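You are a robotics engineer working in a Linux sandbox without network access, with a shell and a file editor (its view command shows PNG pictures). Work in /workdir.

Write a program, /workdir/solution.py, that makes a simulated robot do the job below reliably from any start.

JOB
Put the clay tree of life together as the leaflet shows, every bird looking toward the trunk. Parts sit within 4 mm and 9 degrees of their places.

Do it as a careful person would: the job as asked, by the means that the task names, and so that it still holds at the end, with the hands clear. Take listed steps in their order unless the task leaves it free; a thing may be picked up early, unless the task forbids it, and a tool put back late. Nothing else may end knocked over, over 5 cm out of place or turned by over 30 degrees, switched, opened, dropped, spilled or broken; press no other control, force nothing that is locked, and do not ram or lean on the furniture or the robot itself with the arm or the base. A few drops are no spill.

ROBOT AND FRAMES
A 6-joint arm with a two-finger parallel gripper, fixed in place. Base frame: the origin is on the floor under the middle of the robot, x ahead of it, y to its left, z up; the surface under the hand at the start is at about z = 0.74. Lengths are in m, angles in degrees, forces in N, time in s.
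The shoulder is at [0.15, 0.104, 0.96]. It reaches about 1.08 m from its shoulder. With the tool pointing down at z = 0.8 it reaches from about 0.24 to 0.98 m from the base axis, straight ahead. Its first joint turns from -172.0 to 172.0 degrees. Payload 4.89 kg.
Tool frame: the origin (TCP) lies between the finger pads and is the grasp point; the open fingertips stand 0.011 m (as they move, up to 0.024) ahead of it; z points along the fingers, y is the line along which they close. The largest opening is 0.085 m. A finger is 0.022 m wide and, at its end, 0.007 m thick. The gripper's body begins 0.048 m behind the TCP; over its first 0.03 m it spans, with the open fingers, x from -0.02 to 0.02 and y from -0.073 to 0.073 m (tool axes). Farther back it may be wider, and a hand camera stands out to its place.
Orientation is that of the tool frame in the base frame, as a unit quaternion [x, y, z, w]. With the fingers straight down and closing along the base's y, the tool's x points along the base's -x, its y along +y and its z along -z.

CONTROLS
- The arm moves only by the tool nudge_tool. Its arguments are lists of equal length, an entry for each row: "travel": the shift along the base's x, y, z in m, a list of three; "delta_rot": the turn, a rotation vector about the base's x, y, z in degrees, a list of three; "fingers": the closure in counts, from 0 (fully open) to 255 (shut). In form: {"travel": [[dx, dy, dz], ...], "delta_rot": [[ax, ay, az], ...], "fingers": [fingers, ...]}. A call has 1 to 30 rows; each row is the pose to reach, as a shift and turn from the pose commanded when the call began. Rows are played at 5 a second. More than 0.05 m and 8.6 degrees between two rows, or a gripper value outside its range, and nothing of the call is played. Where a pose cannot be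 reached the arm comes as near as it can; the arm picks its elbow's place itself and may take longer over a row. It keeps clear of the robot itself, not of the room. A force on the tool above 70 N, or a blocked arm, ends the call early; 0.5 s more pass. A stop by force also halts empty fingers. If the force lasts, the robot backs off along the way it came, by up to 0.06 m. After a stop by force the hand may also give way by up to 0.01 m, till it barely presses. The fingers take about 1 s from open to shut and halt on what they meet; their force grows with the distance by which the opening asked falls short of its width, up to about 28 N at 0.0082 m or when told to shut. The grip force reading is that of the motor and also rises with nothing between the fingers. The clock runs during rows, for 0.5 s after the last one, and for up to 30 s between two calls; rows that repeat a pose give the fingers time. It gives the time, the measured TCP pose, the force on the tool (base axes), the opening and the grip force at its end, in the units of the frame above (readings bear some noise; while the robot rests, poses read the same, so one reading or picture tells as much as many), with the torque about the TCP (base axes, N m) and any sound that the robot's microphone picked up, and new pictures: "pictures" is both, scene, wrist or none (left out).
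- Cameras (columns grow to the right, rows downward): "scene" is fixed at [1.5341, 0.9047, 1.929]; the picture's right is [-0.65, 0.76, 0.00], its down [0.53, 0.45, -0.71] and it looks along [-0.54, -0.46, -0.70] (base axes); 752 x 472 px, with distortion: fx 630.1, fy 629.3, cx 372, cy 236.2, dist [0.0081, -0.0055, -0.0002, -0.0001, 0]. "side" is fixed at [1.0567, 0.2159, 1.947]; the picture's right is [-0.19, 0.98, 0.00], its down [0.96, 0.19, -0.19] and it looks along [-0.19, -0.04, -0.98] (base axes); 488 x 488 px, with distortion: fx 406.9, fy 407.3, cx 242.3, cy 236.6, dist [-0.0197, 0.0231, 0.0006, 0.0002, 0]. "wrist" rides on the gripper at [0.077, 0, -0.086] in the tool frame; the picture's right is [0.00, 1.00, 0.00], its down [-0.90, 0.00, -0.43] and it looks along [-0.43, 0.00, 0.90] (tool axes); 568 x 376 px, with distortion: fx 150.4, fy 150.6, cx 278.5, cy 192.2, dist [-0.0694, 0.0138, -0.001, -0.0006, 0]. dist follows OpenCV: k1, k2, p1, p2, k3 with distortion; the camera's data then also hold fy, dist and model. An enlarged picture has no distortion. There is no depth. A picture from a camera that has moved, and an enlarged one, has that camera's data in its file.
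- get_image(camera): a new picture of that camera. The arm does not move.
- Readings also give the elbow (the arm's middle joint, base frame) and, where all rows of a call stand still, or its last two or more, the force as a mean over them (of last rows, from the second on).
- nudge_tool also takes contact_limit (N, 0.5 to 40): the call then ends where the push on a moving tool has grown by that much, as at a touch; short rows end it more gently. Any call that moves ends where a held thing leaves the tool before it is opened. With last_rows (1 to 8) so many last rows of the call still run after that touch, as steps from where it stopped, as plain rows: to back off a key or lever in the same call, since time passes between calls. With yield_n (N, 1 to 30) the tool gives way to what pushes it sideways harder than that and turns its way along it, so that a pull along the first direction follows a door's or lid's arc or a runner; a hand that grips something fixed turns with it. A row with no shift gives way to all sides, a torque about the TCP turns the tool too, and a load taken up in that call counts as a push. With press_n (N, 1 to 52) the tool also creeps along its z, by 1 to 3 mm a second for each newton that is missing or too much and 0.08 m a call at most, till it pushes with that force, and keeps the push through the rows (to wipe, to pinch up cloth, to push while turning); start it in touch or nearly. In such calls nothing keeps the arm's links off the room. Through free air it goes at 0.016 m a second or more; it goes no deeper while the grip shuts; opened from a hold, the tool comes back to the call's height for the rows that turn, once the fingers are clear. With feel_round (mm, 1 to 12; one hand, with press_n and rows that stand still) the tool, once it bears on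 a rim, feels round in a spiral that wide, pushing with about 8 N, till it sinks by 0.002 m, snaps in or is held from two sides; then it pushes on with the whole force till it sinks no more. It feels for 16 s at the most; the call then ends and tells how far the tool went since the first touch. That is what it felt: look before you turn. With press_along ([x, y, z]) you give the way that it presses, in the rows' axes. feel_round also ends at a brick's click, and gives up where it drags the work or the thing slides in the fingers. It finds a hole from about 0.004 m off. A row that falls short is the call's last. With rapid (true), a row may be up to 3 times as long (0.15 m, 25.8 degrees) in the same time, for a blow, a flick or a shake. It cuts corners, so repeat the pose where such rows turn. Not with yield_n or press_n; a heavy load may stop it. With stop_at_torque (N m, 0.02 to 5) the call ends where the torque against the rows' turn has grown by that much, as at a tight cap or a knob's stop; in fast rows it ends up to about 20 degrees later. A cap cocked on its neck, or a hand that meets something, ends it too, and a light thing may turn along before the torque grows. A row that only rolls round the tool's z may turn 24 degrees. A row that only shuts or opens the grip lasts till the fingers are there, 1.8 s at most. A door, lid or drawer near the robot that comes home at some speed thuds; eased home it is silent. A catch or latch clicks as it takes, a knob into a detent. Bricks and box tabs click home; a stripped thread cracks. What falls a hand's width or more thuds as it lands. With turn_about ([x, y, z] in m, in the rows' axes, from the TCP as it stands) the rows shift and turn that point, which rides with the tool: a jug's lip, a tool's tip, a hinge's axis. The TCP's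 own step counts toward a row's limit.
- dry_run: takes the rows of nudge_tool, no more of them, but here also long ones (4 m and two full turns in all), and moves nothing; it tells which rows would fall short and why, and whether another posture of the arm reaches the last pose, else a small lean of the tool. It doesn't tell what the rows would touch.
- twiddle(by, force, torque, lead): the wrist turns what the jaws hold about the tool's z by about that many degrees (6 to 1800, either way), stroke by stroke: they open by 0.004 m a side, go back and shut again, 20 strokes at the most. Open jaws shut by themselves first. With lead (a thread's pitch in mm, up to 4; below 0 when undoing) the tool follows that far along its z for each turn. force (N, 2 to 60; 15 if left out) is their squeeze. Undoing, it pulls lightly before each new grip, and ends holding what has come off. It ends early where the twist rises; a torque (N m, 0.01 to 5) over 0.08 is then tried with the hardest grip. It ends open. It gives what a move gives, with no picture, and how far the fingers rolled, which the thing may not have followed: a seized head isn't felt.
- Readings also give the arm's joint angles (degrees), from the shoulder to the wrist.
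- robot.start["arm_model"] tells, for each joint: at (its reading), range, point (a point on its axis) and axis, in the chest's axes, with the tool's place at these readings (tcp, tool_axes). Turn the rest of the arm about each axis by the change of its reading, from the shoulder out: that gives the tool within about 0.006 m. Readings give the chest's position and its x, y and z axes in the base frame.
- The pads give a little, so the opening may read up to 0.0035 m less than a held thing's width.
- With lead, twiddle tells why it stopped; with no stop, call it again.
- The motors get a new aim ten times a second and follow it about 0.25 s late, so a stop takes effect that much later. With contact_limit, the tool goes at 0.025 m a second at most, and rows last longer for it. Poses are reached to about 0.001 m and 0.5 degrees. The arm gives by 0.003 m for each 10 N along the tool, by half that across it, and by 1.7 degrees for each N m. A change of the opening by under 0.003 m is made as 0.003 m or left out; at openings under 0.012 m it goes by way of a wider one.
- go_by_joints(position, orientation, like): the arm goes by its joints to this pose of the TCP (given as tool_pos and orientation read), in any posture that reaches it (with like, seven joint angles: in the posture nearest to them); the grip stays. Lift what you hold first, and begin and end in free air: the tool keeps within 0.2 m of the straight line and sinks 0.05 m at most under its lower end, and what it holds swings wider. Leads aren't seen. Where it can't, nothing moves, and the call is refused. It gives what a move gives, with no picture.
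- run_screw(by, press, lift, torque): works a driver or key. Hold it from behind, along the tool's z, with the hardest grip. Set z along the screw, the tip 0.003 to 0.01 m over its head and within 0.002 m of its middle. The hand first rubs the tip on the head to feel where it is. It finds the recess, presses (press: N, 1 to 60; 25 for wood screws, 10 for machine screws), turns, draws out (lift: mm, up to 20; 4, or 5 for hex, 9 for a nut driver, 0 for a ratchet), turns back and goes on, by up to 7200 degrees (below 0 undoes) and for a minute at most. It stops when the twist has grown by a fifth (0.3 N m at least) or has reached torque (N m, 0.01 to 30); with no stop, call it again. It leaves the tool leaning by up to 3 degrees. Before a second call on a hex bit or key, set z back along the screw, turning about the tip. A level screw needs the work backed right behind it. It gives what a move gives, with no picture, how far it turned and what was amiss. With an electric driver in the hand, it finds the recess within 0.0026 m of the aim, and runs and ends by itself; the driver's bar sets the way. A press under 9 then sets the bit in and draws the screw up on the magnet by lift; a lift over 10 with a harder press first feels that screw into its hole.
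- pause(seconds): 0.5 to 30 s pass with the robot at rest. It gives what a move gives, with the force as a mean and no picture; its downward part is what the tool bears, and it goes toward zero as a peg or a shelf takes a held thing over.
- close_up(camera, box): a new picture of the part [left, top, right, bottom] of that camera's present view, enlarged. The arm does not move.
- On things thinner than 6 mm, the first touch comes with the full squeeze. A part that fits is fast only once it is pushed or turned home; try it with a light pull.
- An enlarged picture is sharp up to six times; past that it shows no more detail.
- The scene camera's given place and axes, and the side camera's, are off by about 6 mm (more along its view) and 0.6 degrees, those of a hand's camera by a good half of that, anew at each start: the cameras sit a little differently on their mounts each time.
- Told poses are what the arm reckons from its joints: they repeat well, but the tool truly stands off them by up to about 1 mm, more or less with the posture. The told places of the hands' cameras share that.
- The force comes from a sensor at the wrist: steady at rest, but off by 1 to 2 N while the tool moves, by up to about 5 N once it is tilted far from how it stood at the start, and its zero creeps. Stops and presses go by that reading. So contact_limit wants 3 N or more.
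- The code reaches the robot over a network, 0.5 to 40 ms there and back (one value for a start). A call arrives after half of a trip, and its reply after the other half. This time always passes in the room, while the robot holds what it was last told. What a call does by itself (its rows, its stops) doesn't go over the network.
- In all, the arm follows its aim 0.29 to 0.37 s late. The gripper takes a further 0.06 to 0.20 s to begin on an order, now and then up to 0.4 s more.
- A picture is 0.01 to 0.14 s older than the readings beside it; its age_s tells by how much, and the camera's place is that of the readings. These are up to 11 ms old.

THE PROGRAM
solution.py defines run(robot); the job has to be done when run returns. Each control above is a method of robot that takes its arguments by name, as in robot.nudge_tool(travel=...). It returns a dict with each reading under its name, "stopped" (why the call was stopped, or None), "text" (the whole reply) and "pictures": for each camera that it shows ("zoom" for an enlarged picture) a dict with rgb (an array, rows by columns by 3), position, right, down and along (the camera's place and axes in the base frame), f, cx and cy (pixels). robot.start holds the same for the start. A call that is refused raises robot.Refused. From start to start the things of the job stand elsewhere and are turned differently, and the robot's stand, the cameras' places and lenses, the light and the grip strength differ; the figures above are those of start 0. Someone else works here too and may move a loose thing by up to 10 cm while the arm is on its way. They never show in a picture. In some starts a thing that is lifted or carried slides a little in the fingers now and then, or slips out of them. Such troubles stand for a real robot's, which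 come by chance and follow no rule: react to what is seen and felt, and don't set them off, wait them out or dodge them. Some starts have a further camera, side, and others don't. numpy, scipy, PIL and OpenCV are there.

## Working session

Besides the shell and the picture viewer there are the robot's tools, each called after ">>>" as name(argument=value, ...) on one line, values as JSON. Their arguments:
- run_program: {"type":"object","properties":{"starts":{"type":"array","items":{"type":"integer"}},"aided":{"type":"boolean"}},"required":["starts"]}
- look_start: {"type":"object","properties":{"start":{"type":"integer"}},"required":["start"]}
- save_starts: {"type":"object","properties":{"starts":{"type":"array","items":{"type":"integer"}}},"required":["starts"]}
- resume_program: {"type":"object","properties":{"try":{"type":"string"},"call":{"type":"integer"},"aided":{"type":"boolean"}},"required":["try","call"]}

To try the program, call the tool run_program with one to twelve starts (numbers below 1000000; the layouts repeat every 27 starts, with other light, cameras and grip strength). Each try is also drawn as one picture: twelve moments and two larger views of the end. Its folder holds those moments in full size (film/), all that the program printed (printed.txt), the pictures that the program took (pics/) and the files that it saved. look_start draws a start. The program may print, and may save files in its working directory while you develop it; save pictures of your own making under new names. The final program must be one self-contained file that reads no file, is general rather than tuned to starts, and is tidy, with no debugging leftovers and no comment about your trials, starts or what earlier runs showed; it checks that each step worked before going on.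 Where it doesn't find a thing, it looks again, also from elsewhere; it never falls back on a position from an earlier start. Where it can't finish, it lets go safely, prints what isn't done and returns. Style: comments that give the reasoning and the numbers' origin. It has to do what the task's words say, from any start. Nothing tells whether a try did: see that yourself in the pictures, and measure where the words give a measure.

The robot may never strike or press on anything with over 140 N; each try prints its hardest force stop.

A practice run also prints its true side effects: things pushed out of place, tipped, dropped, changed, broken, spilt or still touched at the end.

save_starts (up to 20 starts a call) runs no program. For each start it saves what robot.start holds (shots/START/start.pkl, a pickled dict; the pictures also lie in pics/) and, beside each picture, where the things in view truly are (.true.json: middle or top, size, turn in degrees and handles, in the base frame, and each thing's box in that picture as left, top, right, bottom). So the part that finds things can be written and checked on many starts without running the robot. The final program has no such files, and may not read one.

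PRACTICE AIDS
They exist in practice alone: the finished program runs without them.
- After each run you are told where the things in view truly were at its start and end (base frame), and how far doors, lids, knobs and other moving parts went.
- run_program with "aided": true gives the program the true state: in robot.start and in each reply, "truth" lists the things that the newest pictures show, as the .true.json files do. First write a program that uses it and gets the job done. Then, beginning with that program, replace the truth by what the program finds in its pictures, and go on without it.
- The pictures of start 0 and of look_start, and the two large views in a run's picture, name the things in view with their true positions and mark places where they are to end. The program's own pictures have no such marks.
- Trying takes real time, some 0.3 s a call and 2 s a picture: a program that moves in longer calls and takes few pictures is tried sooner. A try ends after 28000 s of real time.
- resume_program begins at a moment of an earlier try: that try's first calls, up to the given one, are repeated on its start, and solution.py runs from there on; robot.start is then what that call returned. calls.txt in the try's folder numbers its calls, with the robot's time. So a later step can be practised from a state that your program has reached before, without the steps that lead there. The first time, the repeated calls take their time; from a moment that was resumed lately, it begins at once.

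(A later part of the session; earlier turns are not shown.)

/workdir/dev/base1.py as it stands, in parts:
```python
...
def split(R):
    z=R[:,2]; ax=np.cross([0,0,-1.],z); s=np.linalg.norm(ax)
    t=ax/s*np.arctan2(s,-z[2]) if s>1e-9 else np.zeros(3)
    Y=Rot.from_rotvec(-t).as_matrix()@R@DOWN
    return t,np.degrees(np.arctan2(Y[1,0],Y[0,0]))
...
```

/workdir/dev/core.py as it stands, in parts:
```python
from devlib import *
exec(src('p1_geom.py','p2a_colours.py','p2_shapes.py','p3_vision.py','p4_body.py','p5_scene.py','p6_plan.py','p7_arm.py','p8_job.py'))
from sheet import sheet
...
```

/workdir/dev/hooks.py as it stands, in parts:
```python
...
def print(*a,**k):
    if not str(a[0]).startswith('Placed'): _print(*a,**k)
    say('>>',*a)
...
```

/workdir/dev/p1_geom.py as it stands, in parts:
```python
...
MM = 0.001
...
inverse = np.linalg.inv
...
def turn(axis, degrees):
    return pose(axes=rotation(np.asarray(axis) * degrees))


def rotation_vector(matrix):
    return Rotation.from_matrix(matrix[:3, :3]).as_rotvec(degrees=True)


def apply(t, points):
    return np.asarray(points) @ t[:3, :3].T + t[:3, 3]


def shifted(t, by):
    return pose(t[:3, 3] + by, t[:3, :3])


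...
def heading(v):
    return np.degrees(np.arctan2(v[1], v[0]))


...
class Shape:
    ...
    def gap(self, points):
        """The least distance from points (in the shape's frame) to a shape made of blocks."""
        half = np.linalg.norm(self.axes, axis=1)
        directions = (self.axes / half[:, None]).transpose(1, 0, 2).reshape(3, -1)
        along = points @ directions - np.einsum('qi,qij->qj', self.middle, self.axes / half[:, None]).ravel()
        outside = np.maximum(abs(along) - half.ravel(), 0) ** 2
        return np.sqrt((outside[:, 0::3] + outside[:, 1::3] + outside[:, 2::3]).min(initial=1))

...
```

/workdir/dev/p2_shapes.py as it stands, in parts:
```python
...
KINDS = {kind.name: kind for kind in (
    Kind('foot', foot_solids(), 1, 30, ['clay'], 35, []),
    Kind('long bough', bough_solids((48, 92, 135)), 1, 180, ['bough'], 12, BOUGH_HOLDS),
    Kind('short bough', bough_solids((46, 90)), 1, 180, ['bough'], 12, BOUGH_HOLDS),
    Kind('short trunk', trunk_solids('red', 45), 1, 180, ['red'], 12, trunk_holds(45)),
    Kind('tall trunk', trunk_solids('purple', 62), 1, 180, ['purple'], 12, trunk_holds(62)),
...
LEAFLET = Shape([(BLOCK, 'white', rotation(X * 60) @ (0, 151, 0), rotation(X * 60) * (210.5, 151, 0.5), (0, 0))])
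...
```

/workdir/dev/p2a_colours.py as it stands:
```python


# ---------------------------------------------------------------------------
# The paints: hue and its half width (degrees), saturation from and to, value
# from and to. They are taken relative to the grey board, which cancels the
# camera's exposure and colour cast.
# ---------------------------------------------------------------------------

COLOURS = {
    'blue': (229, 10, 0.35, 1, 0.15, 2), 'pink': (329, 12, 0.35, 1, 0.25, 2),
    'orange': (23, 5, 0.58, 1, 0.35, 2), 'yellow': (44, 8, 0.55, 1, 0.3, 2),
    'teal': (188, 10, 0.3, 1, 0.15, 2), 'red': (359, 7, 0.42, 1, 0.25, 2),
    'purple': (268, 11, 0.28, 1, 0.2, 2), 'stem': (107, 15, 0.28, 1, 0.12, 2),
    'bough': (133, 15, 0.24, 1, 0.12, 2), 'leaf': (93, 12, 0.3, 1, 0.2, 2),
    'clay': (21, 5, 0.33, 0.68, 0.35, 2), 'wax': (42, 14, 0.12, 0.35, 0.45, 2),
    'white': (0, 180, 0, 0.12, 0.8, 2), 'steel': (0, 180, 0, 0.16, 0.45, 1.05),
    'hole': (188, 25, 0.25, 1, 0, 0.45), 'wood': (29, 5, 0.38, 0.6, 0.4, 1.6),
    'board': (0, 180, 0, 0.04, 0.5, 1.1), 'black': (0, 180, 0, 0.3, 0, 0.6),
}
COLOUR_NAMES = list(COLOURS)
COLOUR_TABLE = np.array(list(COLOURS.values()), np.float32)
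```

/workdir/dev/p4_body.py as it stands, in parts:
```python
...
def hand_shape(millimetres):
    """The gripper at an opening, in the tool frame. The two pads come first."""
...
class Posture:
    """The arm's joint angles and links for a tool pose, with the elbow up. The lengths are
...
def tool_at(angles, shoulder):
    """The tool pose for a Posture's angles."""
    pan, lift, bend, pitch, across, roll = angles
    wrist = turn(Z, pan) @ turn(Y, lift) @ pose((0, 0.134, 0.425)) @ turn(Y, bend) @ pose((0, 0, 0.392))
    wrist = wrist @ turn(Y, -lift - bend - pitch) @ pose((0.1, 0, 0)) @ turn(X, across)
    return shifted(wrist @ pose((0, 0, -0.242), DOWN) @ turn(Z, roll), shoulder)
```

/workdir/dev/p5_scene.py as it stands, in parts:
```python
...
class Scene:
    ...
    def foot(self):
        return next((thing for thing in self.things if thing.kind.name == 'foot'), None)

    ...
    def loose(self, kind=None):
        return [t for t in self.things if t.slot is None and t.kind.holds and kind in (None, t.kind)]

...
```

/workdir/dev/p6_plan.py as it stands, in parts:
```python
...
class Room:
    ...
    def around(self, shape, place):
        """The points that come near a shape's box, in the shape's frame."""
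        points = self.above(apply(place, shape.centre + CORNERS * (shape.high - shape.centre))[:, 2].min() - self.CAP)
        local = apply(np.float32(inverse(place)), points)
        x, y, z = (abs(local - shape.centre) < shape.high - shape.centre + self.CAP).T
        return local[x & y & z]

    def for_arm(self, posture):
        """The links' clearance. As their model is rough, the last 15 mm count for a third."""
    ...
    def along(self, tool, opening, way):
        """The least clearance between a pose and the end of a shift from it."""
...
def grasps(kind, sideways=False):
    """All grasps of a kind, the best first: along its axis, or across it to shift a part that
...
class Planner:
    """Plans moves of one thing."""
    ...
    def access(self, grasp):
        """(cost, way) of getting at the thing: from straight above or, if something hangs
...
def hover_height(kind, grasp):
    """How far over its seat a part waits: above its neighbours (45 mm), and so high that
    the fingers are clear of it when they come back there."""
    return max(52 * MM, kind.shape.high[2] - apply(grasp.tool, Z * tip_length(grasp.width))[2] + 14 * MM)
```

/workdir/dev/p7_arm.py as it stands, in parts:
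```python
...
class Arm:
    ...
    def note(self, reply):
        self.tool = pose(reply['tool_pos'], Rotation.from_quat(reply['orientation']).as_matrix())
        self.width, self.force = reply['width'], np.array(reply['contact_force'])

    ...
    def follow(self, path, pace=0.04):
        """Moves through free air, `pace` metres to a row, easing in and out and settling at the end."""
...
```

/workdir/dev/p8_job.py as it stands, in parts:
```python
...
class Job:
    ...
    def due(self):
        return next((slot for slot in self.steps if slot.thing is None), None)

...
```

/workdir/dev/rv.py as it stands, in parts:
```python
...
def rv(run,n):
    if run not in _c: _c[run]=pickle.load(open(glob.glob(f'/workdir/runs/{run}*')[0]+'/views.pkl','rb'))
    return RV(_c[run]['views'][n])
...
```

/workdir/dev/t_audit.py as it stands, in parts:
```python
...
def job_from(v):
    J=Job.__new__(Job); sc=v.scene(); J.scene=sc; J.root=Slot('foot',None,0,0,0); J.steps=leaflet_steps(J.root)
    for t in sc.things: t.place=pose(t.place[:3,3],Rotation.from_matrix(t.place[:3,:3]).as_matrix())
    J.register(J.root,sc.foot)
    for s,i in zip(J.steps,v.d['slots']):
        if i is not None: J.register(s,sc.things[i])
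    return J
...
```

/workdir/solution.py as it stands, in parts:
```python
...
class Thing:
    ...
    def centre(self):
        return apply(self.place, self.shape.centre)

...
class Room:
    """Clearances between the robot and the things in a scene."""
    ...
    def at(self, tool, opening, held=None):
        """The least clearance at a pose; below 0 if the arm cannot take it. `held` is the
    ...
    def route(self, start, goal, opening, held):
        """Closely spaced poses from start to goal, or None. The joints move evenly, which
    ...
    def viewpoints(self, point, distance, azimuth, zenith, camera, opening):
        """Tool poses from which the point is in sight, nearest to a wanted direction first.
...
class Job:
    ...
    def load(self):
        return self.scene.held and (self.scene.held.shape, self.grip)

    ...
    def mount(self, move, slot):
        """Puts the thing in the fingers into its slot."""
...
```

```bash
cd /workdir/dev; export OMP_NUM_THREADS=1 OPENBLAS_NUM_THREADS=1; cat > t_x.py <<'E'
from t_audit import *
SH=np.array([0.06,0,0.96])
v=rv('014_start11',86); J=job_from(v); sc=J.scene
slot=J.due(); print(slot.kind.name, slot.seat()[:3,3])
t=sc.loose(KINDS['candle'])[0]; P=Planner(sc,SH,t); R=P.without
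seat=slot.seat()
for g in grasps(t.kind):
    if g.for_tree and g.azimuth==0 and g.cost<2.0 and abs(g.tool[0,3])<1:
        for back in (0,180):
            tool=seat@turn(Z,back)@g.tool; hh=hover_height(t.kind,g)
            hand=hand_shape(round(g.opening/MM)) if g.opening else None
            if hand is None: continue
            p=Posture(tool,SH)
            print(g.pitch,round(g.cost,1),back,'z',round(g.tool[2,3],3),'along',round(R.along(tool,g.opening,Z*hh)*1000,1),'hand',round(hand.gap(R.around(hand,tool))*1000,1),'arm',round(R.for_arm(p)*1000,1),np.round(p.angles), 'acc',P.access(g)[0])
E
python t_x.py | head -50
```

```text
candle [0.63238005 0.34094668 0.87842325]
0 0.0 0 z 0.066 along 0.0 hand 0.0 arm 83.4 [ 19.  27.  86.   0.  -0. -28.] acc inf
0 0.0 180 z 0.066 along 0.0 hand 0.0 arm 83.4 [ 19.  27.  86.   0.  -0. 152.] acc inf
-10 0.3 0 z 0.066 along 0.0 hand 0.0 arm 81.3 [ 17.  23.  95.   9.   5. -30.] acc inf
-10 0.3 180 z 0.066 along 0.0 hand 0.0 arm 80.6 [ 21.  32.  76.  -9.  -4. 154.] acc inf
10 0.3 0 z 0.066 along 0.0 hand 0.0 arm 80.6 [ 21.  32.  76.  -9.  -4. -26.] acc inf
10 0.3 180 z 0.066 along 0.0 hand 0.0 arm 81.3 [ 17.  23.  95.   9.   5. 150.] acc inf
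0 0.5 0 z 0.052 along 0.0 hand 0.0 arm 71.7 [ 19.  28.  87.   0.  -0. -28.] acc inf
0 0.5 180 z 0.052 along 0.0 hand 0.0 arm 71.7 [ 19.  28.  87.   0.  -0. 152.] acc inf
20 0.7 0 z 0.065 along 0.0 hand 0.0 arm 85.5 [ 22.  38.  65. -18.  -8. -24.] acc 1.1740495963207842
20 0.7 180 z 0.065 along 0.0 hand 0.0 arm 86.9 [ 15.  20. 104.  17.  11. 149.] acc 1.1740495963207842
-10 0.8 0 z 0.052 along 0.0 hand 0.0 arm 74.3 [ 17.  24.  96.   9.   5. -30.] acc inf
-10 0.8 180 z 0.052 along 0.0 hand 0.0 arm 73.5 [ 21.  33.  77.  -9.  -4. 154.] acc inf
10 0.8 0 z 0.052 along 0.0 hand 0.0 arm 73.5 [ 21.  33.  77.  -9.  -4. -26.] acc inf
10 0.8 180 z 0.052 along 0.0 hand 0.0 arm 74.3 [ 17.  24.  96.   9.   5. 150.] acc inf
30 1.0 0 z 0.064 along 0.0 hand 0.0 arm 88.3 [ 24.  46.  53. -28. -12. -21.] acc 0.0
30 1.0 180 z 0.064 along 0.0 hand 0.0 arm 90.7 [ 13.  19. 111.  25.  17. 149.] acc 0.0
20 1.1 0 z 0.069 along 0.0 hand 0.0 arm 87.8 [ 22.  38.  65. -18.  -8. -24.] acc 0.5406672474443617
20 1.1 180 z 0.069 along 0.0 hand 0.0 arm 89.3 [ 15.  19. 104.  17.  11. 149.] acc 0.5406672474443617
20 1.2 0 z 0.051 along 0.0 hand 0.0 arm 72.6 [ 22.  39.  66. -18.  -8. -24.] acc inf
20 1.2 180 z 0.051 along 0.0 hand 0.0 arm 74.4 [ 15.  21. 105.  17.  11. 149.] acc inf
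20 1.3 0 z 0.068 along 0.0 hand 0.0 arm 88.8 [ 23.  39.  64. -18.  -8. -23.] acc 0.3927709555809282
20 1.3 180 z 0.068 along 0.0 hand 0.0 arm 90.3 [ 15.  19. 104.  17.  11. 149.] acc 0.3927709555809282
20 1.3 0 z 0.071 along 0.0 hand 0.0 arm 87.0 [ 22.  38.  65. -18.  -8. -24.] acc 0.6410007120556275
20 1.3 180 z 0.071 along 0.0 hand 0.0 arm 88.4 [ 15.  20. 103.  17.  11. 149.] acc 0.6410007120556275
40 1.3 0 z 0.063 along 0.0 hand 2.8 arm 69.9 [ 25.  54.  39. -38. -14. -18.] acc 0.0
40 1.3 180 z 0.063 along 0.0 hand 4.8 arm 21.7 [ 10.  20. 118.  34.  23. 150.] acc 0.0
30 1.4 0 z 0.068 along 0.0 hand 0.0 arm 95.8 [ 24.  46.  52. -28. -12. -21.] acc 0.0
30 1.4 180 z 0.068 along 1.5 hand 1.5 arm 97.8 [ 12.  18. 111.  25.  17. 149.] acc 0.0
30 1.5 0 z 0.05 along 0.0 hand 0.0 arm 58.3 [ 24.  46.  54. -28. -12. -21.] acc 0.0
30 1.5 180 z 0.05 along 0.0 hand 0.0 arm 59.4 [ 13.  20. 112.  25.  17. 149.] acc 0.0
20 1.6 0 z 0.055 along 0.0 hand 0.0 arm 81.5 [ 22.  39.  66. -18.  -8. -24.] acc inf
20 1.6 180 z 0.055 along 0.0 hand 0.0 arm 83.0 [ 15.  21. 105.  17.  11. 149.] acc inf
30 1.6 0 z 0.066 along 0.0 hand 2.1 arm 97.1 [ 24.  46.  51. -28. -12. -21.] acc 0.0
30 1.6 180 z 0.066 along 0.6 hand 4.0 arm 99.1 [ 12.  18. 112.  25.  17. 149.] acc 0.0
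30 1.6 0 z 0.07 along 0.0 hand 0.0 arm 94.6 [ 24.  45.  53. -28. -12. -21.] acc 0.0
30 1.6 180 z 0.07 along 0.0 hand 0.0 arm 96.5 [ 13.  18. 111.  25.  17. 149.] acc 0.0
20 1.7 0 z 0.068 along 0.0 hand 0.0 arm 90.2 [ 23.  39.  63. -18.  -8. -23.] acc 0.06930131541556869
20 1.7 180 z 0.068 along 1.2 hand 1.2 arm 91.8 [ 14.  19. 105.  17.  11. 149.] acc 0.06930131541556869
20 1.7 0 z 0.073 along 0.0 hand 0.0 arm 87.0 [ 22.  37.  66. -18.  -8. -24.] acc 0.5238768079526411
20 1.7 180 z 0.073 along 0.0 hand 0.0 arm 88.3 [ 15.  20. 102.  17.  10. 149.] acc 0.5238768079526411
40 1.7 0 z 0.066 along 0.0 hand 5.2 arm 67.5 [ 25.  55.  37. -38. -14. -18.] acc 0.0
40 1.7 180 z 0.066 along 0.0 hand 7.3 arm 22.7 [ 10.  19. 118.  34.  23. 150.] acc 0.0
20 1.8 0 z 0.054 along 0.0 hand 0.0 arm 82.7 [ 23.  39.  65. -18.  -8. -23.] acc inf
20 1.8 180 z 0.054 along 0.0 hand 0.0 arm 84.2 [ 15.  20. 105.  17.  11. 149.] acc inf
20 1.8 0 z 0.057 along 0.0 hand 0.0 arm 80.5 [ 22.  38.  67. -18.  -8. -24.] acc inf
20 1.8 180 z 0.057 along 0.0 hand 0.0 arm 81.9 [ 15.  21. 104.  17.  11. 149.] acc inf
40 1.8 0 z 0.049 along 0.7 hand 0.7 arm 68.6 [ 25.  55.  40. -38. -14. -18.] acc 0.0
40 1.8 180 z 0.049 along 1.7 hand 2.6 arm 10.3 [ 10.  21. 118.  34.  23. 150.] acc 0.0
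30 1.9 0 z 0.054 along 0.0 hand 0.0 arm 62.0 [ 24.  46.  53. -28. -12. -21.] acc 0.0
```

```bash
cd /workdir/dev; export OMP_NUM_THREADS=1 OPENBLAS_NUM_THREADS=1; cat > t_x.py <<'E'
from t_audit import *
SH=np.array([0.06,0,0.96])
v=rv('014_start11',86); J=job_from(v); sc=J.scene
slot=J.due(); seat=slot.seat()
t=sc.loose(KINDS['candle'])[0]
g=grasps(t.kind)[0]; print(g.azimuth,g.pitch)
for name,tool in (('seat',seat@g.tool),('seat180',seat@turn(Z,180)@g.tool),('place',t.place@g.tool)):
  hand=hand_shape(round(g.opening/MM))
  for o in sc.things:
    pts=apply(inverse(tool)@o.place,o.shape.points); d=hand.gap(pts)
    if d<0.01: print(name,o.kind.name,round(d*1000,1),np.round(apply(inverse(sc.foot.place),o.place[:3,3]),3),round(o.tilt,1))
  pts=apply(inverse(tool)@sc.leaflet,LEAFLET.points); print('leaflet',hand.gap(pts))
print(np.round(inverse(sc.board)@sc.leaflet,3)); print(np.round(inverse(sc.board)@sc.foot.place,3))
E
python t_x.py | head -50; grep -h "TAKE candle" /workdir/runs/014_start*/log.txt | cut -c1-150
```

```text
0 0
seat short bough 0.0 [ 0.    -0.     0.179] 0.0
seat white bird 0.0 [-0.089 -0.001  0.203] 0.0
leaflet 0.2038961164705706
seat180 short bough 0.0 [ 0.    -0.     0.179] 0.0
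seat180 white bird 0.0 [-0.089 -0.001  0.203] 0.0
leaflet 0.2150044072530517
place candle 4.5 [ 0.044 -0.125  0.   ] 0.1
leaflet 0.25837137240289065
[[ 1.    -0.015 -0.001  0.091]
 [ 0.015  1.     0.     0.201]
 [ 0.001 -0.     1.    -0.009]
 [ 0.     0.     0.     1.   ]]
[[ 1.     0.003 -0.     0.   ]
 [-0.003  1.    -0.     0.04 ]
 [ 0.     0.     1.    -0.   ]
 [ 0.     0.     0.     1.   ]]
[ 776] TAKE candle at (0.851,0.226,0.784) tilt 0 cost 0.4 az 105 pitch -10 w 14 manner 0 way 90 to (0.727,0.135,0.878)
[ 812] TAKE candle at (0.851,0.316,0.784) tilt 0 cost 0.5 az 255 pitch -10 w 14 manner 0 way 90 to (0.724,0.406,0.878)
[ 839] TAKE candle at (0.803,0.079,0.786) tilt 0 cost 0.5 az 75 pitch -10 w 14 manner 0 way 90 to (0.678,-0.011,0.878)
[ 872] TAKE candle at (0.805,0.077,0.785) tilt 0 cost 0.5 az 30 pitch -10 w 14 manner 0 way 90 to (0.679,-0.012,0.878)
[ 927] TAKE candle at (0.804,0.080,0.785) tilt 0 cost 0.5 az 30 pitch -10 w 14 manner 0 way 90 to (0.679,-0.011,0.878)
[ 956] TAKE candle at (0.805,0.077,0.785) tilt 0 cost 0.5 az 30 pitch -10 w 14 manner 0 way 90 to (0.679,-0.012,0.878)
[ 990] TAKE candle at (0.805,0.076,0.785) tilt 0 cost 0.5 az 15 pitch -10 w 14 manner 0 way 90 to (0.679,-0.011,0.878)
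[1024] TAKE candle at (0.805,0.077,0.785) tilt 0 cost 0.5 az 15 pitch -10 w 14 manner 0 way 90 to (0.679,-0.012,0.878)
[ 699] TAKE candle at (0.590,0.555,0.786) tilt 0 cost 2.5 az 0 pitch 40 w 14 manner 0 way 90 to (0.632,0.341,0.878)
[ 794] TAKE candle at (0.347,0.641,0.786) tilt 0 cost 2.5 az 0 pitch 40 w 14 manner 0 way 90 to (0.632,0.341,0.878)
[ 853] TAKE candle at (0.752,0.231,0.787) tilt 0 cost 0.4 az 90 pitch -10 w 14 manner 0 way 90 to (0.627,0.141,0.880)
[ 890] TAKE candle at (0.752,0.321,0.787) tilt 0 cost 0.5 az 240 pitch -10 w 14 manner 0 way 90 to (0.626,0.411,0.880)
[ 719] TAKE candle at (0.761,0.081,0.785) tilt 0 cost 0.4 az 60 pitch -10 w 14 manner 0 way 90 to (0.629,-0.005,0.878)
[ 756] TAKE candle at (0.762,0.171,0.785) tilt 0 cost 0.5 az 225 pitch -10 w 14 manner 0 way 90 to (0.645,0.264,0.878)
[ 864] TAKE candle at (0.755,0.186,0.786) tilt 0 cost 0.4 az 30 pitch -10 w 14 manner 0 way 90 to (0.631,0.091,0.879)
[ 914] TAKE candle at (0.753,0.276,0.785) tilt 0 cost 0.5 az 270 pitch -10 w 14 manner 0 way 90 to (0.627,0.361,0.879)
[ 909] TAKE candle at (0.867,0.137,0.786) tilt 0 cost 0.4 az 60 pitch -10 w 14 manner 0 way 90 to (0.742,0.046,0.878)
[ 944] TAKE candle at (0.866,0.227,0.786) tilt 0 cost 0.5 az 225 pitch -10 w 14 manner 0 way 90 to (0.740,0.316,0.878)
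```

```bash
cd /workdir/runs/014_start10; ls; tail -8 calls.txt | cut -c1-400; tail -30 log.txt | cut -c1-220
```

```text
calls.txt
film
film.png
log.txt
pics
printed.txt
solution.py
views.pkl
473 1081.6 s nudge_tool
474 1081.6 s close_up
475 1084.6 s nudge_tool
476 1084.6 s close_up
477 1091.9 s nudge_tool
478 1095.6 s nudge_tool
479 1095.6 s close_up
480 1097.7 s nudge_tool
    ~~~~~~~~~~~~^^^^^^
  File "solution.py", line 1978, in advance
    return self.inspect(thing)
           ~~~~~~~~~~~~^^^^^^^
  File "solution.py", line 2113, in w
    try: r=orig(self,*a,**k)
           ~~~~^^^^^^^^^^^^^
  File "solution.py", line 1669, in inspect
    self.look_from(thing.centre, distance, toward + turned, 32, cube(thing.centre, (half, half, 0.02)))]
    ~~~~~~~~~~~~~~^^^^^^^^^^^^^^^^^^^^^^^^^^^^^^^^^^^^^^^^^^^^^^^^^^^^^^^^^^^^^^^^^^^^^^^^^^^^^^^^^^^^^
  File "solution.py", line 1579, in look_from
    if self.travel(tool, None if self.load else opening):
       ~~~~~~~~~~~^^^^^^^^^^^^^^^^^^^^^^^^^^^^^^^^^^^^^^
  File "solution.py", line 1565, in travel
    arm.follow(path + [goal], 0.03 if self.load else 0.045)
    ~~~~~~~~~~^^^^^^^^^^^^^^^^^^^^^^^^^^^^^^^^^^^^^^^^^^^^^
  File "solution.py", line 1458, in follow
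    stopped = self.play(rows + rows[-1:] * (2 if end == legs[-1] else 0))
  File "solution.py", line 1440, in play
    reply = self.robot.nudge_tool(travel=[shift.tolist() for shift, _ in steps],
                                  delta_rot=[turned.tolist() for _, turned in steps],
                                  fingers=[self.closure] * len(poses), **options)
           ~~~~~~~~~~~~^^
Refused: row 1 steps farther than a row can; nothing moved

[1098] cpu 151.899708016
```

```bash
cd /workdir/dev; export OMP_NUM_THREADS=1 OPENBLAS_NUM_THREADS=1; cat > t_x.py <<'E'
from t_audit import *
SH=np.array([0.06,0,0.96])
N=len(pickle.load(open('/workdir/runs/014_start10/views.pkl','rb'))['views'])
v=rv('014_start10',N-1); J=job_from(v); sc=J.scene
for t in sc.loose(KINDS['candle']): print(t.centre,t.tilt)
t=min(sc.loose(KINDS['candle']),key=lambda t:np.linalg.norm(t.centre[:2]-(0.471,0.33)))
R=Room(sc,SH); mount=inverse(v.hand)@v.told
print(N,np.round(Posture(v.hand,SH).angles),np.round(v.hand[:3,3],3),t.centre)
done=False
for tool in itertools.islice(R.viewpoints(t.centre,0.22,heading(SH-t.centre)+50,32,mount[:3,3],0.085),6):
    print('goal',np.round(Posture(tool,SH).angles),np.round(tool[:3,3],3))
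    for up,down in itertools.product((0,0.05,0.13),repeat=2):
        s,e=shifted(v.hand,Z*up),shifted(tool,Z*down)
        if min(R.at(s,0.085),R.at(e,0.085))<0: continue
        p=R.route(s,e,0.085,None)
        if p:
            print(up,down); [print(np.round(Posture(q,SH).angles),np.round(q[:3,3],3)) for q in p[::12]]; done=True; break
    if done: break
path=[q.tolist() for q in p+[tool]]
open('/workdir/solution.py','w').write(src('p1_geom.py','p7_arm.py')+f'''
PATH={path}
def run(robot):
    arm=Arm.__new__(Arm); arm.robot=robot; arm.note(robot.start); arm.aim=arm.tool; arm.closure=0
    print(robot.start['text'])
    orig=robot.nudge_tool
    class R:
        def nudge_tool(self,**k):
            print('DRY',robot.dry_run(**{{a:k[a] for a in ('travel','delta_rot','fingers')}})['text'])
            print('last row',np.round(k['travel'][-1],3),np.round(k['delta_rot'][-1]))
            r=orig(**k); print(r['text']); return r
    arm.robot=R()
    try: arm.follow([np.array(p) for p in PATH],0.045)
    except Exception as e: print('EXC',e)
    for i in range(2):
        print(orig(travel=[[0,0,0.01*i]]*3,delta_rot=[[0,0,0]]*3,fingers=[0]*3)['text'])
''')
E
python t_x.py
```

```text
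[0.80386445 0.16907242 0.78554643] 0.05516876049972441
[0.47115333 0.32959407 0.74514843] 91.2077172859796
162 [ 40.   1. 128.  14. -17.  50.] [0.372 0.35  0.939] [0.47115333 0.32959407 0.74514843]
goal [  11.    8.  111.   -4.   11. -108.] [0.502 0.271 0.953]
0 0
[ 40.   1. 128.  14. -17.  50.] [0.372 0.35  0.939]
[ 40. -15. 127.  13. -16.  45.] [0.33  0.31  1.016]
[ 37. -28. 126.  12. -14.  33.] [0.281 0.264 1.071]
[ 34. -38. 124.  10. -11.  16.] [0.232 0.224 1.105]
[ 30. -44. 122.   8.  -7.  -6.] [0.195 0.199 1.125]
[ 26. -46. 119.   5.  -3. -29.] [0.179 0.194 1.136]
[ 21. -42. 117.   2.   1. -53.] [0.196 0.204 1.143]
[ 17. -34. 114.   0.   5. -74.] [0.248 0.223 1.138]
[ 14. -23. 112.  -2.   8. -92.] [0.33  0.243 1.111]
[  12.   -8.  111.   -3.   11. -104.] [0.423 0.259 1.05 ]
[  11.    8.  111.   -4.   11. -108.] [0.502 0.271 0.953]
```

>>> resume_program(try="014_start10", call=478)

```text
start 10: the program ran to its end; ended at 1100 s after 6 calls; force stops 0; side effects: none; picture: runs/017_start10/film.png
truly, at the start (base frame, m): tree foot middle [0.678, 0.125, 0.781], turned 90.0 degrees; short trunk piece middle [0.814, 0.252, 0.783], turned 72.0 degrees; long bough middle [0.596, -0.13, 0.775], turned 90.0 degrees; clay flower middle [0.538, -0.107, 0.762], turned -2.0 degrees; clay bird middle [0.839, -0.092, 0.772], turned 63.0 degrees; candle cup middle [0.827, 0.306, 0.767], turned 0.0 degrees; short candle middle [0.803, 0.08, 0.785], turned 90.0 degrees; clay flower middle [0.765, -0.203, 0.774], turned -177.0 degrees; clay bird middle [0.77, -0.151, 0.772], turned 12.0 degrees; candle cup middle [0.801, 0.41, 0.767], turned 79.0 degrees; short candle middle [0.803, 0.17, 0.785], turned 90.0 degrees; tall trunk piece middle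 [0.75, 0.005, 0.791], turned -120.0 degrees; short bough middle [0.596, 0.35, 0.775], turned 90.0 degrees; clay flower middle [0.658, 0.376, 0.774], turned 36.0 degrees; clay bird middle [0.791, 0.365, 0.772], turned 168.0 degrees; clay flower middle [0.619, 0.491, 0.774], turned 76.0 degrees
truly, at the end (base frame, m): tree foot middle [0.678, 0.125, 0.781], turned 90.0 degrees; short trunk piece middle [0.678, 0.125, 0.825], turned 90.0 degrees; long bough middle [0.678, 0.124, 0.862], turned 91.0 degrees; clay flower middle [0.677, 0.172, 0.885], turned -89.0 degrees; clay bird middle [0.679, 0.032, 0.883], turned 91.0 degrees; candle cup middle [0.68, -0.011, 0.878], turned 48.0 degrees; short candle middle [0.803, 0.08, 0.785], turned 90.0 degrees; clay flower middle [0.679, 0.076, 0.885], turned -89.0 degrees; clay bird middle [0.677, 0.217, 0.883], turned -89.0 degrees; candle cup middle [0.676, 0.259, 0.878], turned -25.0 degrees; short candle middle [0.803, 0.17, 0.785], turned 90.0 degrees; tall trunk piece middle [0.678, 0.124, 0.908], turned -89.0 degrees; short bough middle [0.678, 0.124, 0.954], turned 91.0 degrees; clay flower middle [0.679, 0.078, 0.977], turned 91.0 degrees; clay bird middle [0.677, 0.214, 0.975], turned -89.0 degrees; clay flower middle [0.678, 0.17, 0.977], turned -89.0 degrees
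: [0.0601, 0.0092, 1.385]
joints allow a turn about the tool's z of: [120.0, -220.0]
chest position: [0.0001, 0.0, 0.9599]
chest axes: [[1.0, 0.0, 0.0], [0.0, 1.0, 0.0], [0.0, 0.0, 1.0]]
hardest press of base, trunk or arm so far: 32 N
DRY would fall short: row 5, 6, 7, 8, 9, 10, 11, 12, 13, 14, 15 (row 5: the arm would meet the robot's body; short by 0.044 m and 6.0 degrees; another posture of the arm reaches the last pose)
last row [-0.192 -0.155  0.198] [-12.  17.  68.]
t: 1097.3
tool_pos: [0.3138, 0.2952, 1.0361]
orientation: [0.042, 0.983, -0.028, 0.175]
contact_force: [0.8, -0.7, -0.3]
torque: [0.09, 0.07, 0.02]
width: 0.0853
gripper_force: 0.1
joint angles: [39.2, -19.2, 0.0, 127.3, 121.3, 105.7, 42.2]
elbow: [-0.053, -0.0829, 1.3609]
out of reach, approached as far as the arm can: row 5 (row 5: the arm would meet the robot's body; short by 0.044 m and 6.0 degrees)
joints allow a turn about the tool's z of: [130.0, -210.0]
chest position: [0.0001, 0.0, 0.9599]
chest axes: [[1.0, 0.0, 0.0], [0.0, 1.0, 0.0], [0.0, 0.0, 1.0]]
hardest press of base, trunk or arm so far: 32 N
DRY would fall short: row 1, 2, 3, 4, 5, 6 (row 1: the arm would meet the robot's body; short by 0.058 m and 21.0 degrees; another posture of the arm reaches the last pose)
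last row [ 0.282  0.047 -0.154] [ 5.  5. 79.]
EXC row 1 steps farther than a row can; nothing moved
t: 1098.6
tool_pos: [0.3139, 0.2953, 1.0361]
orientation: [0.042, 0.983, -0.028, 0.175]
contact_force: [0.6, -0.3, -0.1]
mean force: [0.73, -0.51, -0.07]
torque: [0.03, 0.05, 0.0]
width: 0.0853
gripper_force: 0.1
joint angles: [39.2, -19.2, 0.0, 127.2, 121.3, 105.7, 42.2]
elbow: [-0.053, -0.0829, 1.3609]
joints allow a turn about the tool's z of: [130.0, -210.0]
chest position: [0.0001, 0.0, 0.9599]
chest axes: [[1.0, 0.0, 0.0], [0.0, 1.0, 0.0], [0.0, 0.0, 1.0]]
hardest press of base, trunk or arm so far: 32 N
t: 1099.5
tool_pos: [0.3139, 0.2953, 1.0362]
orientation: [0.042, 0.983, -0.028, 0.175]
contact_force: [0.4, -0.3, -0.2]
torque: [0.03, 0.02, 0.01]
width: 0.0853
gripper_force: 0.0
joint angles: [39.2, -19.2, 0.0, 127.2, 121.3, 105.7, 42.2]
elbow: [-0.053, -0.0829, 1.3609]
out of reach, approached as far as the arm can: row 1 (row 1: the arm would meet the robot's body; short by 0.01 m and 0.0 degrees)
joints allow a turn about the tool's z of: [130.0, -210.0]
chest position: [0.0001, 0.0, 0.9599]
chest axes: [[1.0, 0.0, 0.0], [0.0, 1.0, 0.0], [0.0, 0.0, 1.0]]
hardest press of base, trunk or arm so far: 32 N
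```

```bash
cd /workdir/runs; grep -E "TAKE|>>" 014_start12/log.txt | cut -c1-170 | tail -22; echo; grep -n -B3 -A8 "missed" 014_start2/log.txt | cut -c1-200 | head -70
```

```text
[ 219] >> Placed the pink flower.
[ 219] TAKE pink flower at (0.790,-0.108,0.775) tilt 0 cost 0.1 az 180 pitch 0 w 18 manner 0 way 90 to (0.737,0.314,0.863)
[ 258] >> Placed the pink flower.
[ 258] TAKE blue bird at (0.851,-0.027,0.772) tilt 0 cost 0.2 az 0 pitch 0 w 18 manner 0 way 90 to (0.736,0.173,0.863)
[ 298] >> Placed the blue bird.
[ 298] TAKE blue bird at (0.803,0.025,0.773) tilt 0 cost 0.1 az 0 pitch 0 w 18 manner 0 way 90 to (0.737,0.358,0.863)
[ 336] >> Placed the blue bird.
[ 336] TAKE cup at (0.899,0.135,0.768) tilt 0 cost 0.1 az 0 pitch 0 w 28 manner 0 way 90 to (0.735,0.131,0.863)
[ 371] >> Placed the cup.
[ 371] TAKE cup at (0.848,0.561,0.767) tilt 0 cost 1.1 az 165 pitch 20 w 28 manner 0 way 90 to (0.738,0.401,0.863)
[ 414] >> Placed the cup.
[ 427] TAKE tall trunk at (0.875,0.502,0.792) tilt 0 cost 0.9 az 30 pitch 20 w 34 manner 0 way 90 to (0.736,0.266,0.869)
[ 469] >> Placed the tall trunk.
[ 469] TAKE short bough at (0.645,0.576,0.776) tilt 0 cost 0.1 az 0 pitch 0 w 12 manner 0 way 90 to (0.736,0.266,0.931)
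[ 504] >> Placed the short bough.
[ 504] TAKE orange flower at (0.737,-0.055,0.775) tilt 0 cost 0.1 az 0 pitch 0 w 18 manner 0 way 90 to (0.735,0.219,0.955)
[ 539] >> Placed the orange flower.
[ 539] TAKE orange flower at (0.798,0.540,0.775) tilt 0 cost 2.9 az 180 pitch 30 w 18 manner 0 way 90 to (0.737,0.311,0.955)
[ 582] >> Placed the orange flower.
[ 582] TAKE white bird at (0.631,0.251,0.772) tilt 0 cost 0.4 az 0 pitch 0 w 18 manner 0 way 90 to (0.734,0.176,0.955)
[ 623] >> Placed the white bird.
[ 623] >> Stopped because the white bird cannot be taken. Not placed: white bird, sun, candle, candle.

125-[ 589]    confirm v70 (0.8,-0.5,-0.7)(-0.2,-0.0,-1.2) [1.32, 0.62] 
126-[ 599]    shut 8.8 F(0.7,-1.8,3.6)
127-[ 599]    near v71 0.94/512 (0.2,0.1,-0.0)(0.0,-0.0,-0.0)
128:[ 604] >> Looking again: the fingers missed the orange flower.
129-[ 615]    refit foot v75 0.75/989 moved (-0.1,0.4,0.0)(-0.0,-0.0,0.0) off None twist 0.0
130-[ 627] AUDIT v77 [] pink flow 0.98/365 0.9mm 0.8d; pink flow 0.98/349 1.3mm 0.3d; blue bird 0.80/341 0.7mm 0.7d; blue bird 0.84/323 1.2mm 0.1d; cup 0.90/603 1.0mm 0.6d; cup 0.99/550 1.2mm 0.1d; or
131-[ 627] survey v77  MISSING []
132-[ 627] TAKE orange flower at (0.801,0.560,0.777) tilt 0 cost 1.6 az 0 pitch -10 w 18 manner 0 way 90 to (0.626,0.322,0.957)
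133-[ 640]    confirm v78 (0.7,-0.4,-0.3)(-0.0,0.0,0.2) [1.35, 0.58] 
134-[ 651]    shut 8.8 F(1.8,0.0,3.5)
135-[ 651]    near v79 0.94/515 (0.1,0.0,0.1)(0.0,-0.1,0.1)
136:[ 655] >> Looking again: the fingers missed the orange flower.
137-[ 666]    refit foot v83 0.76/1005 moved (0.4,-0.4,0.0)(-0.0,0.0,0.1) off None twist 0.0
138-[ 678] AUDIT v85 [] pink flow 0.98/362 0.9mm 0.9d; pink flow 0.97/348 1.2mm 0.5d; blue bird 0.80/343 0.8mm 1.0d; blue bird 0.83/320 1.3mm 0.3d; cup 0.94/603 0.9mm 0.4d; cup 0.98/546 1.2mm 0.3d; or
139-[ 678] survey v85  MISSING []
140-[ 678] TAKE orange flower at (0.802,0.561,0.777) tilt 0 cost 1.8 az 180 pitch 20 w 18 manner 0 way 90 to (0.626,0.321,0.957)
141-[ 690]    confirm v86 (0.7,-0.9,-0.7)(-0.2,0.0,0.8) [1.32, 0.49] 
142-[ 700]    shut 18.0 F(1.0,-0.4,0.6)
143-[ 700]    near v87 0.95/474 (-0.3,-0.2,-0.2)(0.0,0.2,0.1)
144-[ 715]    load v88 (-0.0,-0.1,0.0)(0.1,-0.2,0.0) 0.91/474 0.93/470 0.91/473 w 18.0
```

```bash
cd /workdir/runs; grep -E "twist|TAKE|>>|is_on|feel" 014_start34/log.txt | cut -c1-190 | sed -n 1,75p
```

```text
[  72] TAKE sun at (0.651,0.286,0.790) tilt 0 cost 0.1 az 0 pitch 0 w 14 manner 0 way 90 to (0.772,-0.053,0.752)
[ 114]    feel from (0.0,0.2,9.9) to (0.1,0.3,5.7) F(0.1,-0.9,0.5) stopped in row 11: the force on the tool changed by as much 
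[ 118] TAKE short trunk at (0.711,-0.135,0.783) tilt 0 cost 0.1 az 0 pitch 0 w 34 manner 0 way 90 to (0.636,0.130,0.794)
[ 140]    refit foot v17 0.99/386 seat moved (0.1,-0.0,0.0)(-0.0,0.0,-0.0) twist 0.0
[ 150]    feel from (-0.0,0.1,20.1) to (0.5,-0.2,1.0) F(-0.1,-0.4,2.4) 
[ 154]    refit short trunk v18 0.95/442 moved (0.1,0.4,0.0)(0.1,-0.1,0.0) off (-0.3,0.1,-0.0)(-0.0,0.0,0.0) twist 0.0
[ 154] >> Placed the short trunk.
[ 154] TAKE long bough at (0.548,-0.124,0.776) tilt 0 cost 0.1 az 180 pitch 0 w 12 manner 0 way 90 to (0.636,0.129,0.839)
[ 178]    refit short trunk v21 0.93/45 seat moved (0.6,-0.5,-0.0)(0.0,-0.0,-0.0) twist 0.0
[ 194]    feel from (-0.3,-0.5,20.0) to (0.1,-0.3,1.4) F(-0.2,-0.2,2.7) 
[ 198]    refit long bough v22 0.86/461 moved (0.2,0.2,-0.3)(0.1,-0.1,-0.0) off (-0.2,0.2,0.0)(-0.0,0.0,-0.0) twist 0.0
[ 198] >> Placed the long bough.
[ 198] TAKE pink flower at (0.598,-0.092,0.774) tilt 0 cost 0.1 az 0 pitch 0 w 18 manner 0 way 90 to (0.635,0.082,0.863)
[ 220]    refit long bough v25 0.96/254 seat moved (-0.7,0.0,-0.0)(0.0,-0.0,0.0) twist 0.1
[ 228]    feel from (0.1,-0.0,14.9) to (0.1,-0.2,0.7) F(0.9,-1.4,2.0) 
[ 232]    refit pink flower v26 0.97/463 moved (0.4,-0.1,0.3)(0.0,0.2,-0.1) off (0.1,-0.2,0.0)(-0.0,0.0,-0.2) twist -0.2
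[ 232] >> Placed the pink flower.
[ 232] TAKE pink flower at (0.594,-0.186,0.775) tilt 0 cost 0.2 az 0 pitch 0 w 18 manner 0 way 90 to (0.637,0.177,0.863)
[ 253]    refit long bough v29 0.93/229 seat moved (-0.5,0.4,-0.0)(0.0,-0.0,-0.1) twist -0.0
[ 262]    feel from (0.2,-0.2,14.7) to (0.4,-0.0,1.1) F(0.6,0.1,2.1) 
[ 265]    refit pink flower v30 0.97/459 moved (0.2,-0.2,-0.1)(-0.3,-0.2,-0.1) off (-0.1,0.4,0.0)(0.0,0.0,-0.2) twist -0.2
[ 265] >> Placed the pink flower.
[ 265] TAKE blue bird at (0.648,-0.196,0.772) tilt 0 cost 0.2 az 0 pitch 0 w 18 manner 0 way 90 to (0.635,0.038,0.863)
[ 290]    refit long bough v33 0.98/228 seat moved (-0.6,0.5,-0.0)(0.0,-0.0,-0.2) twist -0.3
[ 302]    feel from (0.2,-0.3,15.5) to (-0.3,0.1,-0.1) F(0.6,-1.3,1.1) 
[ 302]    is_on v34 True gap -1.1 0.98/264 0.17/285
[ 306]    refit blue bird v35 0.99/458 moved (0.4,0.1,1.1)(0.2,0.0,0.0) off (0.3,0.2,-0.0)(-0.0,-0.0,0.1) twist -0.2
[ 306] >> Placed the blue bird.
[ 306] TAKE blue bird at (0.804,-0.157,0.772) tilt 0 cost 0.4 az 0 pitch 0 w 18 manner 0 way 90 to (0.639,0.221,0.863)
[ 331]    refit long bough v38 0.97/223 seat moved (-0.9,0.2,0.0)(0.0,0.0,-0.0) twist -0.3
[ 340]    feel from (0.1,0.1,14.6) to (0.0,-0.1,0.4) F(0.4,-0.1,0.9) 
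[ 340]    is_on v39 True gap -0.6 0.93/260 0.11/289
[ 344]    refit blue bird v40 0.96/461 moved (0.3,-0.1,0.6)(0.2,0.1,0.1) off (0.2,-0.2,0.0)(-0.0,-0.0,0.3) twist 0.0
[ 344] >> Placed the blue bird.
[ 344] TAKE cup at (0.800,0.057,0.767) tilt 0 cost 0.1 az 0 pitch 0 w 28 manner 0 way 90 to (0.633,-0.005,0.863)
[ 366]    refit long bough v43 0.98/196 seat moved (-0.9,-0.0,-0.0)(0.0,-0.0,0.0) twist -0.3
[ 380]    feel from (0.4,0.2,15.4) to (0.2,0.1,0.1) F(0.5,-0.5,0.9) 
[ 380]    is_on v44 True gap -0.9 0.88/107 0.22/159
[ 384]    refit cup v45 0.94/552 moved (-0.6,0.3,0.9)(-0.1,0.1,-0.1) off (-0.7,0.2,-0.0)(-0.0,-0.0,-0.2) twist -0.5
[ 384] >> Placed the cup.
[ 384] TAKE cup at (0.796,0.267,0.766) tilt 0 cost 0.1 az 0 pitch 0 w 28 manner 0 way 90 to (0.640,0.264,0.863)
[ 406]    refit long bough v48 0.84/190 seat moved (-0.3,-0.2,-0.0)(0.0,-0.0,-0.1) twist -0.4
[ 414]    feel from (0.1,0.3,15.1) to (-0.2,0.1,0.3) F(0.6,-0.8,0.8) 
[ 414]    is_on v49 True gap -0.7 0.90/80 0.22/156
[ 418]    refit cup v50 1.00/529 moved (-0.3,4.2,0.7)(0.1,-0.2,7.1) off (-0.7,4.0,-0.0)(-0.0,-0.0,7.2) twist 6.8
[ 418] >> Looking again: the cup does not sit right.
[ 430]    refit foot v54 0.93/1368 moved (-0.5,-0.0,0.0)(0.0,-0.0,0.2) off None twist 0.0
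[ 441] AUDIT v56 [] pink flow 0.99/517 0.2mm 0.3d; pink flow 0.99/495 0.3mm 0.4d; blue bird 0.85/467 0.4mm 0.1d; blue bird 0.87/446 0.5mm 0.6d; cup 0.96/825 0.2mm 0.1d; cup 0.95/729 0.4mm 0.
[ 461] AUDIT v58 [] pink flow 0.99/501 0.2mm 0.1d; pink flow 1.00/480 0.4mm 0.6d; blue bird 0.83/464 0.3mm 0.4d; blue bird 0.88/436 0.8mm 0.9d; cup 0.96/820 0.1mm 0.3d; cup 0.92/727 0.6mm 1.
[ 461] TAKE tall trunk at (0.817,0.153,0.791) tilt 0 cost 0.1 az 165 pitch 0 w 34 manner 0 way 90 to (0.636,0.129,0.869)
[ 487]    refit long bough v61 0.75/121 seat moved (0.2,-0.1,0.0)(0.0,0.0,0.1) twist -2.4
[ 496]    feel from (0.0,0.1,19.7) to (0.0,0.3,1.2) F(0.5,0.2,2.6) 
[ 500]    refit tall trunk v62 0.80/447 moved (-0.2,0.1,-0.2)(0.3,-0.0,-0.0) off (0.1,-0.0,-0.0)(0.0,0.0,-0.0) twist -2.4
[ 500] >> Placed the tall trunk.
[ 500] TAKE short bough at (0.559,0.357,0.775) tilt 0 cost 0.1 az 0 pitch 0 w 12 manner 0 way 90 to (0.637,0.129,0.931)
[ 525]    refit tall trunk v65 0.97/39 seat moved (-0.7,0.1,-0.0)(-0.0,-0.0,-0.0) twist -2.4
[ 535]    feel from (0.0,0.1,19.6) to (0.0,-0.2,1.2) F(1.3,0.3,2.1) 
[ 538]    refit short bough v66 0.86/477 moved (0.2,-0.4,-0.2)(0.1,0.2,-0.1) off (0.2,-0.4,0.0)(0.0,0.0,-0.1) twist -2.5
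[ 538] >> Placed the short bough.
[ 538] TAKE orange flower at (0.516,0.237,0.774) tilt 0 cost 0.1 az 0 pitch 0 w 18 manner 0 way 102 to (0.634,0.083,0.955)
[ 558]    refit short bough v69 0.94/262 seat moved (-0.1,0.4,-0.0)(-0.0,-0.0,-0.0) twist -2.6
[ 567]    feel from (-0.1,0.3,14.9) to (-0.2,0.2,0.9) F(0.9,-0.7,3.2) 
[ 570]    refit orange flower v70 0.99/456 moved (0.5,0.0,0.1)(-0.2,0.2,-0.2) off (0.6,0.4,0.0)(0.0,0.0,-0.1) twist -2.7
[ 570] >> Placed the orange flower.
[ 570] TAKE orange flower at (0.734,0.440,0.775) tilt 0 cost 0.1 az 180 pitch 0 w 18 manner 0 way 90 to (0.639,0.175,0.955)
[ 592]    refit short bough v73 0.94/245 seat moved (-0.6,0.2,-0.0)(0.0,-0.0,-0.1) twist -2.6
[ 600]    feel from (0.2,-0.2,14.9) to (-0.1,0.0,0.6) F(1.0,0.1,2.2) 
[ 604]    refit orange flower v74 0.98/458 moved (-0.4,-0.2,0.4)(0.1,-0.0,0.1) off (0.2,0.1,0.0)(-0.0,0.0,-180.0) twist -2.6
[ 604] >> Placed the orange flower.
[ 604] TAKE white bird at (0.798,0.390,0.771) tilt 0 cost 0.1 az 0 pitch 0 w 18 manner 0 way 90 to (0.631,0.039,0.955)
[ 629]    refit short bough v77 0.95/205 seat moved (-0.4,-0.0,-0.0)(0.0,-0.0,0.0) twist -2.6
[ 638]    feel from (0.3,-0.1,15.3) to (-0.0,-0.1,0.5) F(1.1,-0.4,0.9) 
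[ 638]    is_on v78 True gap -0.5 0.98/127 0.20/218
[ 640]    feel from (-4.1,0.0,0.4) to (0.3,0.1,0.2) F(0.5,-0.5,0.5) 
[ 644]    refit white bird v79 0.97/456 moved (0.6,0.1,0.7)(-0.1,0.1,0.1) off (0.6,-0.1,0.0)(-0.0,-0.0,-0.0) twist -0.0
```

```bash
cd /workdir/dev; export OMP_NUM_THREADS=1 OPENBLAS_NUM_THREADS=1; cat > t_x.py <<'E'
from t_audit import *
SH=np.array([0.06,0,0.96])
for n in (70,71,78,79,86,87):
    v=rv('014_start2',n); J=job_from(v); sc=J.scene
    t=min(sc.loose(),key=lambda t:np.linalg.norm(t.centre[:2]-(0.801,0.56)))
    print(n,np.round(Posture(v.hand,SH).angles,1),np.round((inverse(t.place)@v.hand)[:3,3]*1000,1),np.round(t.place[:3,3],4),sc.level)
for g in grasps(t.kind):
    if g.azimuth==0 and g.pitch==-10 and g.manner==0: print(np.round(Posture(t.place@g.tool,SH).angles,1),g.tool[:3,3],g.cost)
open('/workdir/solution.py','w').write(src('p1_geom.py','p2a_colours.py','p4_body.py','p7_arm.py')+'''
def run(robot):
    arm=Arm(robot); SH=arm.shoulder
    def dry(path):
        return robot.dry_run(travel=[(p[:3,3]-arm.aim[:3,3]).tolist() for p in path],delta_rot=[rotation_vector(p[:3,:3]@arm.aim[:3,:3].T).tolist() for p in path],fingers=[0]*len(path))
    a0=Posture(arm.tool,SH).angles
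    r=dry([shifted(arm.aim,Z*0.01)]); print({k:v for k,v in r.items()})
    for pan,lift in ((20,85),):
        bends=np.arange(40,0,-2)
        path=[tool_at((pan,lift-b/2,b,0,0,0),SH) for b in bends]
        print(pan,dry(path)['text'])
    for bend in (60,120):
      for pan in range(-60,91,30):
        path=[tool_at((pan,10-2*i,bend,0,0,0),SH) for i in range(30)]
        print(bend,pan,dry(path)['text'].replace(', ',',')[:26],dry(path)['text'].split('(')[-1][:60])
''')
E
python t_x.py
```

```text
70 [30.8 69.7 21.2  7.1 -7.1 46.5] [ -4.1   0.3 120.2] [0.8002 0.5593 0.7547] 0.7538517017061053
71 [30.7 70.9 24.9  7.  -7.1 47.3] [-2.5 -0.6 79. ] [0.8008 0.5585 0.754 ] 0.7538517017061053
78 [30.8 70.3 20.1  6.9 -7.3 47.7] [ -3.6  -0.2 120. ] [0.8011 0.5596 0.7542] 0.7538517017061053
79 [30.8 71.2 24.5  7.  -7.3 47.5] [-3.5 -0.2 78.6] [0.8017 0.559  0.7539] 0.7538517017061053
86 [  32.9   65.9   31.7   12.7  -15.2 -131. ] [ -3.1   0.4 121.2] [0.802  0.5607 0.7546] 0.7538517017061053
87 [  32.7   67.1   36.    13.4  -14.8 -132.1] [-3.4 -0.3 77.8] [0.8024 0.5597 0.7539] 0.7538517017061053
[30.8 73.9 25.9  6.7 -7.3 47.2] [-0.00336968  0.          0.03011042] 0.3333333333333333
```

>>> run_program(starts=[2])

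```text
start 2: the program crashed; ended at 0 s after 0 calls; force stops 0; side effects: none; picture: runs/018_start2/film.png
truly, at the start (base frame, m): tree foot middle [0.628, 0.275, 0.781], turned 90.0 degrees; short trunk piece middle [0.783, 0.078, 0.783], turned 23.0 degrees; long bough middle [0.546, 0.02, 0.775], turned 90.0 degrees; clay flower middle [0.791, 0.305, 0.774], turned 177.0 degrees; clay bird middle [0.746, 0.137, 0.772], turned -78.0 degrees; candle cup middle [0.871, 0.215, 0.754], turned 78.0 degrees; short candle middle [0.753, 0.23, 0.785], turned 90.0 degrees; clay flower middle [0.743, -0.089, 0.774], turned 71.0 degrees; clay bird middle [0.637, 0.005, 0.772], turned -110.0 degrees; candle cup middle [0.809, 0.378, 0.767], turned -159.0 degrees; short candle middle [0.753, 0.32, 0.785], turned 90.0 degrees; tall trunk piece middle [0.673, 0.112, 0.791], turned -158.0 degrees; short bough middle [0.572, 0.574, 0.775], turned -82.0 degrees; clay flower middle [0.802, 0.558, 0.774], turned -17.0 degrees; clay bird middle [0.659, 0.475, 0.772], turned 169.0 degrees; clay flower middle [0.771, 0.438, 0.774], turned -2.0 degrees
truly, at the end (base frame, m): tree foot middle [0.628, 0.275, 0.781], turned 90.0 degrees; short trunk piece middle [0.783, 0.078, 0.783], turned 23.0 degrees; long bough middle [0.546, 0.02, 0.775], turned 90.0 degrees; clay flower middle [0.791, 0.305, 0.774], turned 177.0 degrees; clay bird middle [0.746, 0.137, 0.772], turned -78.0 degrees; candle cup middle [0.871, 0.215, 0.754], turned 78.0 degrees; short candle middle [0.753, 0.23, 0.785], turned 90.0 degrees; clay flower middle [0.743, -0.089, 0.774], turned 71.0 degrees; clay bird middle [0.637, 0.005, 0.772], turned -110.0 degrees; candle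 cup middle [0.809, 0.378, 0.767], turned -159.0 degrees; short candle middle [0.753, 0.32, 0.785], turned 90.0 degrees; tall trunk piece middle [0.673, 0.112, 0.791], turned -158.0 degrees; short bough middle [0.572, 0.574, 0.775], turned -82.0 degrees; clay flower middle [0.802, 0.558, 0.774], turned -17.0 degrees; clay bird middle [0.659, 0.475, 0.772], turned 169.0 degrees; clay flower middle [0.771, 0.438, 0.774], turned -2.0 degrees
Traceback (most recent call last):
  File "solution.py", line 417, in run
    arm=Arm(robot); SH=arm.shoulder
  File "solution.py", line 336, in __init__
    self.mount = inverse(self.tool) @ View(self.lens).told
                                      ^^^^
NameError: name 'View' is not defined
```

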